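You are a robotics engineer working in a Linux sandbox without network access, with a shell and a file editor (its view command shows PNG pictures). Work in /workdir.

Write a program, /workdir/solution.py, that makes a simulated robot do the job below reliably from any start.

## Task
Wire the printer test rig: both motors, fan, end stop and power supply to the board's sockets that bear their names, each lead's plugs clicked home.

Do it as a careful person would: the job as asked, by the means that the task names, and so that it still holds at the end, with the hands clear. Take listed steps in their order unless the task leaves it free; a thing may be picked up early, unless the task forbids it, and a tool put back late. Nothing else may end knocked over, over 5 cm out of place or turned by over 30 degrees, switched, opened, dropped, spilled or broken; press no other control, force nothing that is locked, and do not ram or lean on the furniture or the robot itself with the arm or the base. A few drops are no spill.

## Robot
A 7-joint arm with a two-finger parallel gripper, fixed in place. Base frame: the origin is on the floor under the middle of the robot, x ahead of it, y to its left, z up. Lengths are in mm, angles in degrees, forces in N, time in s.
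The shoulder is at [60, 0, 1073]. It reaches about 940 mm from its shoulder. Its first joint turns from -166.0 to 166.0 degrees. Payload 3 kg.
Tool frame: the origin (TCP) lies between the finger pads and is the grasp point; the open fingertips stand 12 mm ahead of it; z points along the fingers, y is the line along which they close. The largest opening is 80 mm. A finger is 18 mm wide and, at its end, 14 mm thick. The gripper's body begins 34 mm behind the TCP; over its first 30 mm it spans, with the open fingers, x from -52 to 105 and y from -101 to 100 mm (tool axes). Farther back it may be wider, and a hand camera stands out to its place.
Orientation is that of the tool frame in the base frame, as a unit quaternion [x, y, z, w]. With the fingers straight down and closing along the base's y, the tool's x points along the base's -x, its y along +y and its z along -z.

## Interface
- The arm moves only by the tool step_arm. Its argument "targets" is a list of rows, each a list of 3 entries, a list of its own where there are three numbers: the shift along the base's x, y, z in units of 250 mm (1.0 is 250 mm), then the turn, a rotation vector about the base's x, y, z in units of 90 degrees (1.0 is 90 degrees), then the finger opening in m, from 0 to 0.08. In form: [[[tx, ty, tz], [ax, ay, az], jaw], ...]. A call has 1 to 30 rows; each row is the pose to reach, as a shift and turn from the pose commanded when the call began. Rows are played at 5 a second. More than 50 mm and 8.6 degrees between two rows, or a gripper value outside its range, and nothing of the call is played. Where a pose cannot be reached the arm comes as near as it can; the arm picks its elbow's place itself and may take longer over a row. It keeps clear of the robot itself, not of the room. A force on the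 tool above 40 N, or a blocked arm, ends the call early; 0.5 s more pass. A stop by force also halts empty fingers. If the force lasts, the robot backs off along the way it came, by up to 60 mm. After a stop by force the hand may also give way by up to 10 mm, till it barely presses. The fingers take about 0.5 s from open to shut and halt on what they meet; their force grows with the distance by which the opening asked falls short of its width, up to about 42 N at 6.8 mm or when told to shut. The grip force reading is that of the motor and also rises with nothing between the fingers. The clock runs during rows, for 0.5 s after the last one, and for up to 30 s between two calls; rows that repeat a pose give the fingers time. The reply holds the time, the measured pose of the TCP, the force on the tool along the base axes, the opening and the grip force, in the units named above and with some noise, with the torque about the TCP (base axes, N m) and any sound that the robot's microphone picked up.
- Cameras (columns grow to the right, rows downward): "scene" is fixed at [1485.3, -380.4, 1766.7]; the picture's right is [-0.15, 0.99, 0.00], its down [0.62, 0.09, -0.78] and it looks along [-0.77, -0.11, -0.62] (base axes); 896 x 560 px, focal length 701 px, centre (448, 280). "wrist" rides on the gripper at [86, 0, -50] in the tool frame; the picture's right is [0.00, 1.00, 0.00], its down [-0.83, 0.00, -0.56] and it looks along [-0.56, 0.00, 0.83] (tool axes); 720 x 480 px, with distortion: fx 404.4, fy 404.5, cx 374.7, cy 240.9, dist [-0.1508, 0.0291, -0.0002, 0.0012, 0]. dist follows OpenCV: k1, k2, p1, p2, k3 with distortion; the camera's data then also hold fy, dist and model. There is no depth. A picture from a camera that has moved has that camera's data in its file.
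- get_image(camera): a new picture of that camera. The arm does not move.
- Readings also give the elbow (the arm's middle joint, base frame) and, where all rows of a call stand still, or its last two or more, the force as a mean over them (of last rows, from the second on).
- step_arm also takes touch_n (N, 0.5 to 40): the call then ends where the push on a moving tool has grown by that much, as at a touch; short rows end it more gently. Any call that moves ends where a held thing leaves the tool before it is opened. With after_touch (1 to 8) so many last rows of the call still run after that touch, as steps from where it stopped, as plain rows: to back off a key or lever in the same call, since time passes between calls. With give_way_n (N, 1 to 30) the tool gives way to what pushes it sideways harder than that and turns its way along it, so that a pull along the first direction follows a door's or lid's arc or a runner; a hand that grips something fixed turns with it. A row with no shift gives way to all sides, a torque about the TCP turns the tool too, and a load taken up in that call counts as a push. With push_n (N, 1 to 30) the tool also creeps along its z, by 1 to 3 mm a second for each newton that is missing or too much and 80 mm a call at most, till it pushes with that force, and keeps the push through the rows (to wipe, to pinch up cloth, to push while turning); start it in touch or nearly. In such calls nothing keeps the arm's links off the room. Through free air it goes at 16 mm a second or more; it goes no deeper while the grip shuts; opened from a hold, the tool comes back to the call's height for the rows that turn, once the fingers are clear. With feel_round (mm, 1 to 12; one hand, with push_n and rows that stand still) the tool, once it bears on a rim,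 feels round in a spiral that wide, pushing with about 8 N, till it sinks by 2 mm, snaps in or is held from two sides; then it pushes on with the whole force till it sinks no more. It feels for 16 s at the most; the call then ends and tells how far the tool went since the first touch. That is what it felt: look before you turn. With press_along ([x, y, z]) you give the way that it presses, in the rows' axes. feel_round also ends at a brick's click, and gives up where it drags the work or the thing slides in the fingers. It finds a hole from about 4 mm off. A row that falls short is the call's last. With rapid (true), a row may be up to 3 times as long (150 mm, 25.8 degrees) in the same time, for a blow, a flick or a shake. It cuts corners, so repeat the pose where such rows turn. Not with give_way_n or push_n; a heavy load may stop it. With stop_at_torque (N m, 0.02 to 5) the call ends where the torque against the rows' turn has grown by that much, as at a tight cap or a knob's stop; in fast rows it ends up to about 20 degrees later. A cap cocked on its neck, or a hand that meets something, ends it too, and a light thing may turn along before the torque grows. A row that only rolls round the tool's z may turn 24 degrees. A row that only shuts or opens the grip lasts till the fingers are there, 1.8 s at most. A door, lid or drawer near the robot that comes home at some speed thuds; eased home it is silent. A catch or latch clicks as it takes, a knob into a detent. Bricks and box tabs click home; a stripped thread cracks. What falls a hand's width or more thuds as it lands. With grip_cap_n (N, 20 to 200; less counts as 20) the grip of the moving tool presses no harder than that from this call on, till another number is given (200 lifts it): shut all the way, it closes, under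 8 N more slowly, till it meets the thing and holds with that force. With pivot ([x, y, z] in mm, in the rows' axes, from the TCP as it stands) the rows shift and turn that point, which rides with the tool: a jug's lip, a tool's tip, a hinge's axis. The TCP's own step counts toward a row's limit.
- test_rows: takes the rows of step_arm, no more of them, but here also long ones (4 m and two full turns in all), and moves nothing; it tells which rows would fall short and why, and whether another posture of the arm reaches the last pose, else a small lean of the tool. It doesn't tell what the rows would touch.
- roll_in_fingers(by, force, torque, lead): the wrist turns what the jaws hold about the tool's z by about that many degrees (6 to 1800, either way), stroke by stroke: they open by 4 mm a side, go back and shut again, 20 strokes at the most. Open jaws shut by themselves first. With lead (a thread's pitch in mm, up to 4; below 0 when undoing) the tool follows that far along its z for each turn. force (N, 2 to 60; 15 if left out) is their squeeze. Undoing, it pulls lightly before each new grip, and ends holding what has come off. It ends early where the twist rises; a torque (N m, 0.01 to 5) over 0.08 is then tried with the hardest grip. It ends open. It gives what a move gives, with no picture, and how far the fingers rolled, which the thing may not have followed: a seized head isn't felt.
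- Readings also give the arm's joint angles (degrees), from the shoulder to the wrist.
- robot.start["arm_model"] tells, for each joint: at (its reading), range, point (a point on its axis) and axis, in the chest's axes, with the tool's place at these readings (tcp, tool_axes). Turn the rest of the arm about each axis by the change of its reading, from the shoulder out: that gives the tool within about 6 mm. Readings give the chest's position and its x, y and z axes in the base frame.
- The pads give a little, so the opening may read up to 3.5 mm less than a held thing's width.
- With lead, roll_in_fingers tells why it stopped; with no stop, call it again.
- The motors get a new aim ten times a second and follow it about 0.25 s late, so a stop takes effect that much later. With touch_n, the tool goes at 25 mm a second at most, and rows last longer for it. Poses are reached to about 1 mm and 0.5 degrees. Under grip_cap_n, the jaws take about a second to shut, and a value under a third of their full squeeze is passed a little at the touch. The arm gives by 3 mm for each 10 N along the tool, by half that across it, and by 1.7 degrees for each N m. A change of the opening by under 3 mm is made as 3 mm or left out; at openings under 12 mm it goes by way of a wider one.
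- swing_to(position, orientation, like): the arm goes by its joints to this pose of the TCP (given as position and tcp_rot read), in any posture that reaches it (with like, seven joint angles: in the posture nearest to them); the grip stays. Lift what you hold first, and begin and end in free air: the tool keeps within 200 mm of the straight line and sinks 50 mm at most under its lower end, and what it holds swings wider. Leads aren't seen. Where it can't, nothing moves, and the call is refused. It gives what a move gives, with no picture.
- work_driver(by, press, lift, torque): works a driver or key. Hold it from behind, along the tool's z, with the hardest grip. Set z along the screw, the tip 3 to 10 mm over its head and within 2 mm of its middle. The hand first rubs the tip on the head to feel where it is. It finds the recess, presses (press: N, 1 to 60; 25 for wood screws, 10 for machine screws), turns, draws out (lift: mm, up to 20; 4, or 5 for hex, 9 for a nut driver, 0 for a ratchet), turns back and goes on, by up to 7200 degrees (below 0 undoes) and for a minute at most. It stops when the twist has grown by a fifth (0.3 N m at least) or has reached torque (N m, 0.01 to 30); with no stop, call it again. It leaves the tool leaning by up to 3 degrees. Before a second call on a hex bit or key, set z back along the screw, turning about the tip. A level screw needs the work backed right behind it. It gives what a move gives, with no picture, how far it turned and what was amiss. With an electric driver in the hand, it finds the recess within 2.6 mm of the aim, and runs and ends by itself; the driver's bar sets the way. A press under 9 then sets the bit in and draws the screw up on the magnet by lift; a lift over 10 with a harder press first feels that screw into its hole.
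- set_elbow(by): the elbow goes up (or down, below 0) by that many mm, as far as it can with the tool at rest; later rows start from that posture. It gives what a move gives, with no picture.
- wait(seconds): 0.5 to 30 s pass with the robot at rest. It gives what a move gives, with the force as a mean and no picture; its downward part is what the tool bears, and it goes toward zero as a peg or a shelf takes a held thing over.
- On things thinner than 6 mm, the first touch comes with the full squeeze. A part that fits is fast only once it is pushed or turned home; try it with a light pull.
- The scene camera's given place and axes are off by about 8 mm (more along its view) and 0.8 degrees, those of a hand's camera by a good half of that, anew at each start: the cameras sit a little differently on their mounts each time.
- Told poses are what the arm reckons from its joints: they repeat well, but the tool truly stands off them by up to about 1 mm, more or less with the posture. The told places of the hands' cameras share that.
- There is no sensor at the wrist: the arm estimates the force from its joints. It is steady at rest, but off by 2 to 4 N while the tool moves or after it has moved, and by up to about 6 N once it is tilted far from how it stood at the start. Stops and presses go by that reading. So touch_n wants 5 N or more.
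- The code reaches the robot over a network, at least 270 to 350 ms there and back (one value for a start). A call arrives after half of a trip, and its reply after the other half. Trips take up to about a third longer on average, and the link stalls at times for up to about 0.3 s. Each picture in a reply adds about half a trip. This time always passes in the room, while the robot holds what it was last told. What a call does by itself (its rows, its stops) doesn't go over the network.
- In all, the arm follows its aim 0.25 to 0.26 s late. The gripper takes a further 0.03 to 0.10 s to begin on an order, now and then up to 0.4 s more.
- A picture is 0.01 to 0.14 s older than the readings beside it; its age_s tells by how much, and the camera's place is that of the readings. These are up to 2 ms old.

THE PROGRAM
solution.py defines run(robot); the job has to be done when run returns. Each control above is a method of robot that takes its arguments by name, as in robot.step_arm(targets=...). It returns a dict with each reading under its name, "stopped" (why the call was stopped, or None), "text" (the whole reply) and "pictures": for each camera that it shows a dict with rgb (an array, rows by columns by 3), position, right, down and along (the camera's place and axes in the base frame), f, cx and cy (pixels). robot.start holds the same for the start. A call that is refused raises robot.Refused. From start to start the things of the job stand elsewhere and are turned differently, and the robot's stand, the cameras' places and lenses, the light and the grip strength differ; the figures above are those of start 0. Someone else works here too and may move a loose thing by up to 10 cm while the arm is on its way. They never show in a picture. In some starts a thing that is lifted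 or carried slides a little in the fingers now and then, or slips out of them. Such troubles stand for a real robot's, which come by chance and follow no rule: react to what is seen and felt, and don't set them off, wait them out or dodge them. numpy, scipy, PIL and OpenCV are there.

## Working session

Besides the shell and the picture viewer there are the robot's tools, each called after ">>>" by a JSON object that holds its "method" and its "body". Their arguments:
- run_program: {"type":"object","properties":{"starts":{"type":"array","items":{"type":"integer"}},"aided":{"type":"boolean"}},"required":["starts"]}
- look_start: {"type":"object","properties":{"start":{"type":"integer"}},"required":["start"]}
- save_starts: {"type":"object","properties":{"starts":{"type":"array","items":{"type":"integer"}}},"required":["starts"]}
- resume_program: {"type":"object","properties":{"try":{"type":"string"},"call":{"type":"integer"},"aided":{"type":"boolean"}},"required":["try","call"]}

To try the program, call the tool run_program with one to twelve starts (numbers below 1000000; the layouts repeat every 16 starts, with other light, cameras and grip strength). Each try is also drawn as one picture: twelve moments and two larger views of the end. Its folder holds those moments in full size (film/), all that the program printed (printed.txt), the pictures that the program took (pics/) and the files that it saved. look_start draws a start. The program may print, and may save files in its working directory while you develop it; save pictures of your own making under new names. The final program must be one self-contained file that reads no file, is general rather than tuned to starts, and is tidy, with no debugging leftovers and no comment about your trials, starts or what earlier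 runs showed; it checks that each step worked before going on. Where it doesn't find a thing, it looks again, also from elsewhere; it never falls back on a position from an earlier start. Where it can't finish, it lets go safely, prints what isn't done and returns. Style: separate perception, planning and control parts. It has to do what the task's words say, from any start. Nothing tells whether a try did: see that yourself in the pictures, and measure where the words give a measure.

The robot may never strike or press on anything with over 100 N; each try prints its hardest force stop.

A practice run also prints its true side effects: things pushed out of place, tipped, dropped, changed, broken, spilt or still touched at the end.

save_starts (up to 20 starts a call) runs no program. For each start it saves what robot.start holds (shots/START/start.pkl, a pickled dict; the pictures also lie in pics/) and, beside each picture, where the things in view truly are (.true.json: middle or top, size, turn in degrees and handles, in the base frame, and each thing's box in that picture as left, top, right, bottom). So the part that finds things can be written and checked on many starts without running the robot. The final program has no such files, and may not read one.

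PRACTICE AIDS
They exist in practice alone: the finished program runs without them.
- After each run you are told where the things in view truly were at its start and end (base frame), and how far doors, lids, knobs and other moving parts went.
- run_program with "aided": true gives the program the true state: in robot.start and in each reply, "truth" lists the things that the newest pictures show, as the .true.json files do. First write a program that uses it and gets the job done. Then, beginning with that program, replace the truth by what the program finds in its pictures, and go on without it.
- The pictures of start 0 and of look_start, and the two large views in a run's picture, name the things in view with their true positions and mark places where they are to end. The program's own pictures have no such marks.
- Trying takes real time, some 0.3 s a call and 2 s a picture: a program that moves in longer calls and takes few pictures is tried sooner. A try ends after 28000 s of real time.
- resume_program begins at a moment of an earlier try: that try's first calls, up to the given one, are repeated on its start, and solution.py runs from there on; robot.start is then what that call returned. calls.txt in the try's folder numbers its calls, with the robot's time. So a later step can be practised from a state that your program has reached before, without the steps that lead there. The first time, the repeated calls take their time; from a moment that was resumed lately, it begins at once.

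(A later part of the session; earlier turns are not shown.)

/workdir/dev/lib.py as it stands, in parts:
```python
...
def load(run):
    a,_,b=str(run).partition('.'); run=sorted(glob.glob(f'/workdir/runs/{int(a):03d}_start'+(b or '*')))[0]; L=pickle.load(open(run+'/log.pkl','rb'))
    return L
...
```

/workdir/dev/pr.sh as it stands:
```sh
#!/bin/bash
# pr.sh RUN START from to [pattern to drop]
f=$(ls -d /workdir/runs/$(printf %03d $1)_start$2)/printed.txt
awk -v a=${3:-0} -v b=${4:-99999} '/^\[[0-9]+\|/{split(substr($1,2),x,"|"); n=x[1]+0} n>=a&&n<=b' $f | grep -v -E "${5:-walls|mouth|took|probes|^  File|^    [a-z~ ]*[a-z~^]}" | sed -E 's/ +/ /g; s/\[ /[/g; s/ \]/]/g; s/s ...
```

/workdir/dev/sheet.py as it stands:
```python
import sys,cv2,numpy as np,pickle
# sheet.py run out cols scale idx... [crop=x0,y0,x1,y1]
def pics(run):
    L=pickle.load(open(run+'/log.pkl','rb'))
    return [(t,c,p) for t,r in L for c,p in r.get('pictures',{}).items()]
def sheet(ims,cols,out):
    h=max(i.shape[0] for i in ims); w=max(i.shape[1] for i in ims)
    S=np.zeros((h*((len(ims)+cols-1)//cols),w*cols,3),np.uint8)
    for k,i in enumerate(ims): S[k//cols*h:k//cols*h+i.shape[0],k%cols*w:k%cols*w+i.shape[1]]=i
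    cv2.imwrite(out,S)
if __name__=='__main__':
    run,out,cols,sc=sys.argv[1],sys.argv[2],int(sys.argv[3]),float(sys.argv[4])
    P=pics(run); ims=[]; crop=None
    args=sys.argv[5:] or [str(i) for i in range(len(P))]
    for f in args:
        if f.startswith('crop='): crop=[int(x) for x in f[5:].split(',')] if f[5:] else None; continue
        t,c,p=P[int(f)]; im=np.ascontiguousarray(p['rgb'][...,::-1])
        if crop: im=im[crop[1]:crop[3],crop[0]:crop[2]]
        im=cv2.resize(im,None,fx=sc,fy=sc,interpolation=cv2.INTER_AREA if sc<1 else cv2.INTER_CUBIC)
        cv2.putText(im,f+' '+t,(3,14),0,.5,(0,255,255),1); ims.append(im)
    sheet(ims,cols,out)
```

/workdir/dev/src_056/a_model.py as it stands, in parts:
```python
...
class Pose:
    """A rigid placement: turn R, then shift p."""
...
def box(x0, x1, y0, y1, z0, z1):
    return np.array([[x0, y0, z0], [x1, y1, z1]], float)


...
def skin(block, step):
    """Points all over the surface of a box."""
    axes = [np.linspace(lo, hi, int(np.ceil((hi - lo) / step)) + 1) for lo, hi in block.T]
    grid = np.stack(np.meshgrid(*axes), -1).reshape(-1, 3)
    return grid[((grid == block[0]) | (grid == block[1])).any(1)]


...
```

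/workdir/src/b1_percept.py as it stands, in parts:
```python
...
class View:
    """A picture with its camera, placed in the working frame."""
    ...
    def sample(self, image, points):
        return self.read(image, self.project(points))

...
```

>>> {"method": "save_starts", "body": {"starts": [319,320,321,322,323,324,325,326,327,328,329,330,331,332,333,334,335,336,337,338]}}

```text
shots/319: start.pkl, pics/000_scene.true.json, pics/000_wrist.true.json
shots/320: start.pkl, pics/000_scene.true.json, pics/000_wrist.true.json
shots/321: start.pkl, pics/000_scene.true.json, pics/000_wrist.true.json
shots/322: start.pkl, pics/000_scene.true.json, pics/000_wrist.true.json
shots/323: start.pkl, pics/000_scene.true.json, pics/000_wrist.true.json
shots/324: start.pkl, pics/000_scene.true.json, pics/000_wrist.true.json
shots/325: start.pkl, pics/000_scene.true.json, pics/000_wrist.true.json
shots/326: start.pkl, pics/000_scene.true.json, pics/000_wrist.true.json
shots/327: start.pkl, pics/000_scene.true.json, pics/000_wrist.true.json
shots/328: start.pkl, pics/000_scene.true.json, pics/000_wrist.true.json
shots/329: start.pkl, pics/000_scene.true.json, pics/000_wrist.true.json
shots/330: start.pkl, pics/000_scene.true.json, pics/000_wrist.true.json
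shots/331: start.pkl, pics/000_scene.true.json, pics/000_wrist.true.json
shots/332: start.pkl, pics/000_scene.true.json, pics/000_wrist.true.json
shots/333: start.pkl, pics/000_scene.true.json, pics/000_wrist.true.json
shots/334: start.pkl, pics/000_scene.true.json, pics/000_wrist.true.json
shots/335: start.pkl, pics/000_scene.true.json, pics/000_wrist.true.json
shots/336: start.pkl, pics/000_scene.true.json, pics/000_wrist.true.json
shots/337: start.pkl, pics/000_scene.true.json, pics/000_wrist.true.json
shots/338: start.pkl, pics/000_scene.true.json, pics/000_wrist.true.json
```

>>> {"method": "save_starts", "body": {"starts": [339,340,341,342,343,344,345,346,347,348,349,350,351,352,353,354,355,356,357,358]}}

```text
shots/339: start.pkl, pics/000_scene.true.json, pics/000_wrist.true.json
shots/340: start.pkl, pics/000_scene.true.json, pics/000_wrist.true.json
shots/341: start.pkl, pics/000_scene.true.json, pics/000_wrist.true.json
shots/342: start.pkl, pics/000_scene.true.json, pics/000_wrist.true.json
shots/343: start.pkl, pics/000_scene.true.json, pics/000_wrist.true.json
shots/344: start.pkl, pics/000_scene.true.json, pics/000_wrist.true.json
shots/345: start.pkl, pics/000_scene.true.json, pics/000_wrist.true.json
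shots/346: start.pkl, pics/000_scene.true.json, pics/000_wrist.true.json
shots/347: start.pkl, pics/000_scene.true.json, pics/000_wrist.true.json
shots/348: start.pkl, pics/000_scene.true.json, pics/000_wrist.true.json
shots/349: start.pkl, pics/000_scene.true.json, pics/000_wrist.true.json
shots/350: start.pkl, pics/000_scene.true.json, pics/000_wrist.true.json
shots/351: start.pkl, pics/000_scene.true.json, pics/000_wrist.true.json
shots/352: start.pkl, pics/000_scene.true.json, pics/000_wrist.true.json
shots/353: start.pkl, pics/000_scene.true.json, pics/000_wrist.true.json
shots/354: start.pkl, pics/000_scene.true.json, pics/000_wrist.true.json
shots/355: start.pkl, pics/000_scene.true.json, pics/000_wrist.true.json
shots/356: start.pkl, pics/000_scene.true.json, pics/000_wrist.true.json
shots/357: start.pkl, pics/000_scene.true.json, pics/000_wrist.true.json
shots/358: start.pkl, pics/000_scene.true.json, pics/000_wrist.true.json
```

>>> {"method": "save_starts", "body": {"starts": [359,360,361,362,363,364,365,366,367,368,369,370,371,372,373,374,375,376,377,378]}}

```text
shots/359: start.pkl, pics/000_scene.true.json, pics/000_wrist.true.json
shots/360: start.pkl, pics/000_scene.true.json, pics/000_wrist.true.json
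shots/361: start.pkl, pics/000_scene.true.json, pics/000_wrist.true.json
shots/362: start.pkl, pics/000_scene.true.json, pics/000_wrist.true.json
shots/363: start.pkl, pics/000_scene.true.json, pics/000_wrist.true.json
shots/364: start.pkl, pics/000_scene.true.json, pics/000_wrist.true.json
shots/365: start.pkl, pics/000_scene.true.json, pics/000_wrist.true.json
shots/366: start.pkl, pics/000_scene.true.json, pics/000_wrist.true.json
shots/367: start.pkl, pics/000_scene.true.json, pics/000_wrist.true.json
shots/368: start.pkl, pics/000_scene.true.json, pics/000_wrist.true.json
shots/369: start.pkl, pics/000_scene.true.json, pics/000_wrist.true.json
shots/370: start.pkl, pics/000_scene.true.json, pics/000_wrist.true.json
shots/371: start.pkl, pics/000_scene.true.json, pics/000_wrist.true.json
shots/372: start.pkl, pics/000_scene.true.json, pics/000_wrist.true.json
shots/373: start.pkl, pics/000_scene.true.json, pics/000_wrist.true.json
shots/374: start.pkl, pics/000_scene.true.json, pics/000_wrist.true.json
shots/375: start.pkl, pics/000_scene.true.json, pics/000_wrist.true.json
shots/376: start.pkl, pics/000_scene.true.json, pics/000_wrist.true.json
shots/377: start.pkl, pics/000_scene.true.json, pics/000_wrist.true.json
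shots/378: start.pkl, pics/000_scene.true.json, pics/000_wrist.true.json
```

```bash
cd /workdir/dev; cat > t65.py <<'EOF'
from lib import *
rows=[]
for d in sorted(glob.glob('/workdir/shots/*')):
    s=int(d.split('/')[-1]); st=pickle.load(open(d+'/start.pkl','rb')); p=st['pictures']['wrist']; v=View(p)
    tool=Pose(Rotation.from_quat(st['tcp_rot']).as_matrix(),st['position'])
    pts=np.concatenate([skin(box(9,9,56,64,-18,-13),1)*[1,k,1] for k in(1,-1)]); c=v.sample(v.rgb,tool(pts)); c=c[c.sum(1)>=np.median(c.sum(1))]; t=np.median(c/c.mean(1,keepdims=True),0)
    g=cv2.cvtColor(v.rgb,cv2.COLOR_RGB2GRAY); hp=g-cv2.GaussianBlur(g,(0,0),1.5)
    rows.append((s,t[0]/t[2],t[1],np.median(g),np.percentile(g,99),np.median(abs(hp))/np.median(g)*100,np.percentile(abs(hp),99)/np.median(g)*100))
R=np.array(rows)
for k,n in enumerate(['r/b','g','median','p99','noise','sharp'],1):
    o=R[np.argsort(R[:,k])]; print(n,' '.join(f'{int(r[0])}:{r[k]:.2f}' for r in o[:4]),'| med',round(np.median(R[:,k]),2),'|',' '.join(f'{int(r[0])}:{r[k]:.2f}' for r in o[-4:]))
EOF
python3 t65.py
```

```text
r/b 145:0.73 338:0.81 327:0.86 371:0.87 | med 1.0 | 364:1.15 370:1.17 300:1.24 305:1.31
g 358:0.97 313:0.98 372:0.98 345:0.98 | med 1.0 | 7:1.01 302:1.01 370:1.02 145:1.05
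median 376:76.59 12:83.26 7:87.24 362:91.18 | med 106.03 | 333:138.09 352:152.21 340:152.95 348:162.03
p99 376:152.55 12:162.03 7:166.57 357:169.09 | med 212.78 | 352:255.00 348:255.00 331:255.00 355:255.00
noise 348:0.61 360:0.73 314:0.74 352:0.74 | med 1.2 | 301:1.71 317:1.82 10:1.85 351:1.95
sharp 348:15.57 340:15.68 332:17.56 360:18.41 | med 29.99 | 373:42.88 14:42.89 365:45.46 378:48.61
```

```bash
cd /workdir; wc -l src/*; ls runs | tail -12; dev/pr.sh 56 141 151 700 | cut -c1-200 | head -220
```

```text
  201 src/a_model.py
  218 src/b1_percept.py
  297 src/b2_plugs.py
  123 src/b3_held.py
  401 src/c_plan.py
   89 src/d_ctrl.py
  625 src/e_job.py
 1954 total
054_start137
054_start138
054_start139
055_start138
056_start140
056_start141
056_start142
056_start143
056_start144
056_start145
056_start147
056_start151
[151|292] pick blue board X MOTOR
 #35 plug [91.8 112.3 48.5] dir 151 dip -1 roll 40 sc 0.93 err [1. -1.4 -1.1] 1
 grasp [-39.1 -0. 24.] [90.9 106.4 61.] open 32 w 11.0 cost 16.9 others 41
 #37 held [3.5 15.9] 97 sc 0.30 w 10 exp [3.5 15.9] 97 true [5.1 16.4] [96, 89]
 [165] [91.4 105.4 64.5] F [3.4 -3.2 0.4] w 10.3 31.0 STOP6 the force on the tool cha
X motor lead: the plug has slid in the fingers
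[173|326] pick blue board X MOTOR
 #40 plug [89.6 114.8 48.3] dir 152 dip 0 roll 40 sc 0.92 err [0.8 -0.9 -1.2] 0
 grasp [12. -20. 24.] [96.4 109.8 57.5] open 35 w 11.0 cost 18.1 others 58
 [184] [97.3 109. 59.2] F [4.3 -5.1 4.8] w 1.6 30.7 thud
X motor lead: the fingers did not close squarely on the plug
[188|350] pick blue board X MOTOR
 #44 plug [73.8 122.2 46.5] dir 168 dip 1 roll 1 sc 0.92 err [0.9 -0.7 -0.1] 2
 grasp [-22.2 -0. 0.] [76.8 121.5 54.] open 31 w 16.0 cost 2.2 others 34
 #46 held [5.9 6.8] 90 sc 0.69 w 15 exp [2.7 7.4] 89 true [6.1 7.5] [90, 90]
[201|369] stand_up blue board X MOTOR
 wall ([63.0, -94.0, 24.0], 42, 6.0, 20)
 swing 3/3/3/31 3/6/6/30 4/9/11/31 9/6/9/18 13/4/7/17 16/3/5/17 19/3/4/17 20/3/6/17
 #47 held [-2.7 10.2] 20 sc 0.56@20 0.30@90 w 15 exp [-1.1 9.5] 11 true [-2.4 10.5] [18, 16]
[214|394] insert blue board X MOTOR
 #48 held [-3.6 11.3] 19 sc 0.69 w 15 exp [-2.7 10.2] 20 true [-2. 10.9] [23, 17]
 push 4.6/8 4.3/12 4.2/14 3.4/10 2.6/13 -0.8/7 -0.8/10 True grip 31.1
[231|430] pick red board FAN
 #51 none; truth [array([91.1, 248.9, 4.6]), array([91.1, 203.9, 4.6])]
 #54 plug [91.8 248.3 5.6] dir 180 dip 1 roll 0 sc 0.91 err [0.7 -0.7 1.] 1
 #54 plug [91.4 202.6 5.3] dir -179 dip 3 roll 3 sc 0.90 err [0.4 -1.3 0.7] 3
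 grasp [-0.2 -0. 0.] [94.8 248.2 13.] open 28 w 16.0 cost 1.5 others 267
 grasp [0.7 -10. -0.] [96. 202.7 14.3] open 23 w 16.0 cost 3.7 others 89
 #56 held [4.5 7.8] 81 sc 0.75 w 15 exp [3.7 9.1] 78 true [4.1 8.1] [81, 79]
[250|461] stand_up red board FAN
 wall ([56.0, 164.0, 41.0], 42, 6.0, 17)
 swing 2/4/5/31 2/7/11/32 3/9/15/31 9/5/7/17 12/4/4/18 15/3/2/17 16/4/5/17 16/4/5/17 17/4/5/17
 #57 held [-2.6 9.8] 18 sc 0.79@18 0.48@41 w 15 exp [-1.6 9.9] 15 true [-3. 10.2] [23, 19]
 [264] [50. 146.8 304.2] F [2. -0. 0.4] w 15.3 30.9 pop, thud
 #58 hanging [-8. 30.1 0.]
[266|498] insert red board FAN
 #59 held [-4. 10.4] 20 sc 0.76 w 15 exp [-2.6 9.8] 18 true [-4.5 10.8] [19, 17]
 push 5.2/8 4.2/11 3.7/13 3.3/12 0.4/9 -0.1/11 True grip 30.9
[281|524] check red 
[281|524] shed red 
 state board X MOTOR empty
X motor lead: it has come out of board X MOTOR
[298|559] pick red FAN
 #65 plug [82.3 139.9 48.2] dir 112 dip 10 roll 20 sc 0.92 err [0.7 -1.5 -0.5] 6
 grasp [-67.9 -0. 0.] [83.4 137.2 55.] open 35 w 16.0 cost 4.3 others 87
 #67 held [3.6 7.6] 81 sc 0.73 w 15 exp [1.9 7.] 75 true [4.2 8.7] [81, 99]
[311|581] stand_up red FAN
 wall ([63.0, -94.0, 24.0], 42, 6.0, 16)
 swing 2/4/3/31 2/8/9/31 2/11/14/32 8/7/7/16 12/5/5/18 15/4/3/18 15/4/4/17 15/5/4/18 16/5/5/17
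 #68 held [-2.7 9.4] 25 sc 0.77@25 0.67@29 w 15 exp [-1.9 9.3] 19 true [-3.9 10.8] [24, 24]
[326|608] insert red FAN
 #69 held [-1.3 9.1] 29 sc 0.62 w 15 exp [-2.7 9.4] 25 true [-3. 10.1] [25, 25]
 push 5.4/6 4.9/10 3.6/11 2.8/16 0.2/10 0.2/10 True grip 31.1
[344|648] pick yellow board POWER
 posture [-76. -18. 60. 107. 16. 83. -19.] -> [-7. -8. 0. 108. 0. 80. -7.]
 #72 none; truth [array([-48.7, -235.9, 4.6]), array([-51.8, -283.9, 4.6])]
 #75 plug [-48.6 -237.2 4.2] dir 177 dip -2 roll 3 sc 0.87 err [0.1 -1.3 -0.3] 3
 #75 plug [-51.8 -285.2 4.4] dir 177 dip -1 roll 2 sc 0.87 err [0. -1.3 -0.2] 2
 grasp [-2.7 -0. 0.] [-45.6 -237.4 13.] open 29 w 16.0 cost 2.0 others 54
 grasp [-3.3 -0. 0.] [-48.8 -285.4 13.] open 29 w 16.0 cost 1.8 others 28
 #77 held [4.1 6.] 89 sc 0.67 w 15 exp [2.7 8.3] 90 true [2.9 6.4] [89, 91]
[365|686] put_down yellow 
 #78 hanging [3. -42.8 0.]
[376|716] pick white board END STOP
 #81 plug [-9.9 -353.5 6.4] dir 152 dip 1 roll 4 sc 0.91 err [-0.9 -1.4 1.8] 1
 #81 plug [-32.5 -395.8 7.3] dir 154 dip -1 roll 15 sc 0.89 err [-1.4 -0.7 2.7] 1
 grasp [-27.8 -0. 0.] [-7.2 -354.9 13.1] open 29 w 16.0 cost 1.6 others 632
 grasp [-26.5 -0. 0.] [-29.8 -397.2 13.5] open 33 w 16.0 cost 3.2 others 273
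 #83 held [3.7 5.9] 92 sc 0.53 w 15 exp [2.4 6.3] 88 true [2.4 6.6] [91, 89]
[389|737] stand_up white board END STOP
 wall ([-1.0, -118.0, 24.0], 42, 5.7, 21)
 #84 hanging [-11.4 -15.2 0.]
 swing 3/3/3/30 3/7/9/31 3/10/14/31 6/10/15/20 13/5/7/18 17/3/4/18 21/2/4/20
 #85 held [-3.8 8.3] 25 sc 0.64@25 0.30@92 w 15 exp [-2.3 7.5] 11 true [-6.3 9.5] [24, 14]
[404|769] stand_up white board END STOP
 wall ([-1.0, -118.0, 24.0], 21, 5.7, 4)
 swing 3/3/5/31 3/4/6/31 4/4/6/31
 #86 held [-4.3 7.7] 19 sc 0.51@19 0.52@18 w 15 exp [-5.1 8.2] 11 true [-7.4 9.] [16, 16]
 #87 hanging [2.5 -11.9 0.]
[414|794] insert white board END STOP
 #88 held [-4.7 8.9] 30 sc 0.50 w 15 exp [-4.3 7.7] 19 true [-6.8 9.5] [20, 16]
 push 5.2/6 4.8/11 3.6/10 2.6/12 1.4/12 -0.3/12 -0.3/12 True grip 31.1
[430|822] pick white END STOP
 #91 plug [47.3 -177.3 11.] dir -128 dip 21 roll 19 sc 0.96 err [-0.8 -1.6 0.2] 9
 grasp [62.3 -0. 8.] [49.9 -175.6 19.7] open 31 w 16.0 cost 3.0 others 21
 #93 held [2.5 8.3] 64 sc 0.30 w 16 exp [2.5 8.3] 64 true [2. 8.1] [65, 115]
[443|848] stand_up white END STOP
 wall ([-1.0, -118.0, 24.0], 42, 6.0, 13)
 swing 1/5/6/31 2/8/12/31 3/10/15/31 9/5/6/20 12/4/7/20 13/4/6/20
 #94 held [-3.2 9.1] 15 sc 0.44@15 0.46@29 0.50@18 0.46@25 0.30@90 w 15 exp [-2.3 9.3] 15 true [-4.8 9.6] [25, 17]
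[454|867] insert white END STOP
 #95 held [-2.8 8.6] 15 sc 0.68 w 15 exp [-3.2 9.1] 15 true [-4.1 9.] [17, 13]
 push 5.8/8 4.8/11 4.2/13 4.0/14 3.6/14 1.1/10 1.1/12 True grip 30.7
[472|908] pick yellow board POWER
 #98 plug [-17.1 259.3 7.4] dir -124 dip 11 roll 9 sc 0.92 err [0. -0.2 0.8] 0
 #98 plug [135.1 367. 5.2] dir 179 dip -7 roll 4 sc 0.83 err [1.7 -0.9 0.6] 170
 grasp [56.1 -0. 0.] [-15.4 261.7 14.3] open 31 w 16.0 cost 2.1 others 116
 grasp [-0.7 -0. 8.] [138. 365.2 17.4] open 32 w 16.0 cost 12.5 others 59
 #100 held [2.9 6.7] 80 sc 0.58 w 15 exp [2.8 6.5] 78 true [2.1 7.3] [80, 100]
[485|930] stand_up yellow board POWER
 wall ([56.0, 164.0, 41.0], 42, 5.8, 17)
 swing 2/4/9/31 2/8/14/31 2/11/19/31 9/5/7/18 13/3/4/18 16/3/5/18 17/3/4/18
 #101 held [-4.6 9.] 24 sc 0.66@24 0.66@24 w 15 exp [-2.3 7.9] 15 true [-5.8 10.] [23, 19]
 #102 hanging [3.3 10.4 0.]
[499|962] insert yellow board POWER
 #103 held [-4.4 8.8] 23 sc 0.64 w 15 exp [-4.6 9.] 24 true [-4.8 9.1] [24, 22]
 push 5.4/8 3.9/11 3.7/12 3.1/12 -0.1/9 -0.1/11 True grip 31.0
[514|988] pick yellow POWER SUPPLY
 #106 plug [89.7 205.5 9.4] dir 113 dip 19 roll 5 sc 0.91 err [0.3 -1.8 -0.4] 135
 grasp [-67.1 -0. 0.] [90.8 202.9 16.7] open 30 w 16.0 cost 1.7 others 8
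 #108 held [6.2 5.6] 68 sc 0.55 w 16 exp [2.5 7.] 65 true [6.7 7.] [112, 66]
[527|1007] stand_up yellow POWER SUPPLY
 wall ([56.0, 164.0, 41.0], 42, 6.0, 13)
 swing 2/4/5/31 3/6/9/31 4/9/14/31 9/6/10/20 13/4/5/20
 #109 held [1.2 10.] 28 sc 0.68@28 0.65@28 w 15 exp [2.1 7.2] 19 true [-0.4 11.] [25, 27]
[538|1030] insert yellow POWER SUPPLY
 #110 held [1.1 10.1] 27 sc 0.62 w 15 exp [1.2 10.] 28 true [-0.1 11.3] [26, 28]
 push 5.8/5 5.5/11 5.4/13 3.3/13 0.1/8 0.1/8 True grip 31.1
[554|1063] check yellow 
[560|1069] pick blue board X MOTOR
 #116 none; truth [array([258.7, 132. , 8.6]), array([81.4, 45.9, 72.1])]
 #119 none; truth [array([258.7, 132. , 8.6]), array([81.4, 45.9, 72.1])]
 #122 none; truth [array([258.7, 132. , 8.6]), array([81.4, 45.9, 72.1])]
 #125 none; truth [array([258.7, 132. , 8.6]), array([81.4, 45.9, 72.1])]
X motor lead: no loose plug was found
[588|1102] unplug blue X MOTOR
 [590] [75.4 42.8 103.] F [3.7 1.3 2.3] w 20.2 0.6 STOP5 the force on the tool cha
 [592] [74.7 42.8 101.8] F [2.7 -0.1 2.5] w 20.2 0.6 STOP4 the force on the tool cha
 [594] [74.7 41.4 100.6] F [2.8 -0.4 3.2] w 20.0 0.3 STOP4 the force on the tool cha
 [595] [75.2 41.7 99.8] F [3.9 1. 4.1] w 20.0 0.1 STOP3 the force on the tool cha
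X motor lead: something is in the way of the fingers
[599|1120] check blue 
[605|1126] pick blue board X MOTOR
 #131 none; truth [array([260.6, 142.1, 8.6]), array([83.4, 45.9, 71.1])]
 #134 none; truth [array([260.6, 142.1, 8.6]), array([83.4, 45.9, 71.1])]
 #137 none; truth [array([260.6, 142.1, 8.6]), array([83.4, 45.9, 71.1])]
 #140 none; truth [array([260.6, 142.1, 8.6]), array([83.4, 45.9, 71.1])]
X motor lead: no loose plug was found
[633|1161] unplug blue X MOTOR
 [635] [74.9 41.4 99.3] F [2.8 -2.7 4.3] w 20.0 0.5 STOP5 the force on the tool cha
 [637] [76.6 43. 91.5] F [1.2 -0.2 1.6] w 20.0 0.0 STOP6 the force on the tool cha
 [639] [75.2 40.8 97.8] F [-0. -0.8 1.] w 20.0 0.0 STOP5 the force on the tool cha
 [640] [77. 40.4 92.] F [1.8 -1.4 3.3] w 20.0 0.0 STOP4 the force on the tool cha
X motor lead: something is in the way of the fingers
[644|1181] check blue 
[650|1187] pick blue board X MOTOR
 #146 none; truth [array([260.6, 142.1, 8.6]), array([84.4, 45.9, 71.1])]
 #149 none; truth [array([260.6, 142.1, 8.6]), array([84.4, 45.9, 71.1])]
 #152 none; truth [array([260.6, 142.1, 8.6]), array([84.4, 45.9, 71.1])]
 #155 none; truth [array([260.6, 142.1, 8.6]), array([84.4, 45.9, 71.1])]
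X motor lead: no loose plug was found
[678|1223] unplug blue X MOTOR
 [680] [76.7 43.1 91.5] F [1. -0.7 2.9] w 20.2 0.7 STOP7 the force on the tool cha
 [682] [77.2 42.6 91.8] F [1.5 -0.8 1.8] w 20.2 0.3 STOP6 the force on the tool cha
 [684] [77.2 41.1 92.] F [1.3 0.1 2.8] w 20.2 0.4 STOP6 the force on the tool cha
 [685] [77.4 40.3 92.1] F [0.3 0.9 3.8] w 20.0 0.0 STOP3 the force on the tool cha
X motor lead: something is in the way of the fingers
[689|1243] check blue 
[695|1249] pick blue board X MOTOR
 #161 none; truth [array([260.6, 142.1, 8.6]), array([84.4, 45.9, 71.1])]
 #164 none; truth [array([260.6, 142.1, 8.6]), array([84.4, 45.9, 71.1])]
 #167 none; truth [array([260.6, 142.1, 8.6]), array([84.4, 45.9, 71.1])]
 #170 none; truth [array([260.6, 142.1, 8.6]), array([84.4, 45.9, 71.1])]
X motor lead: no loose plug was found
```

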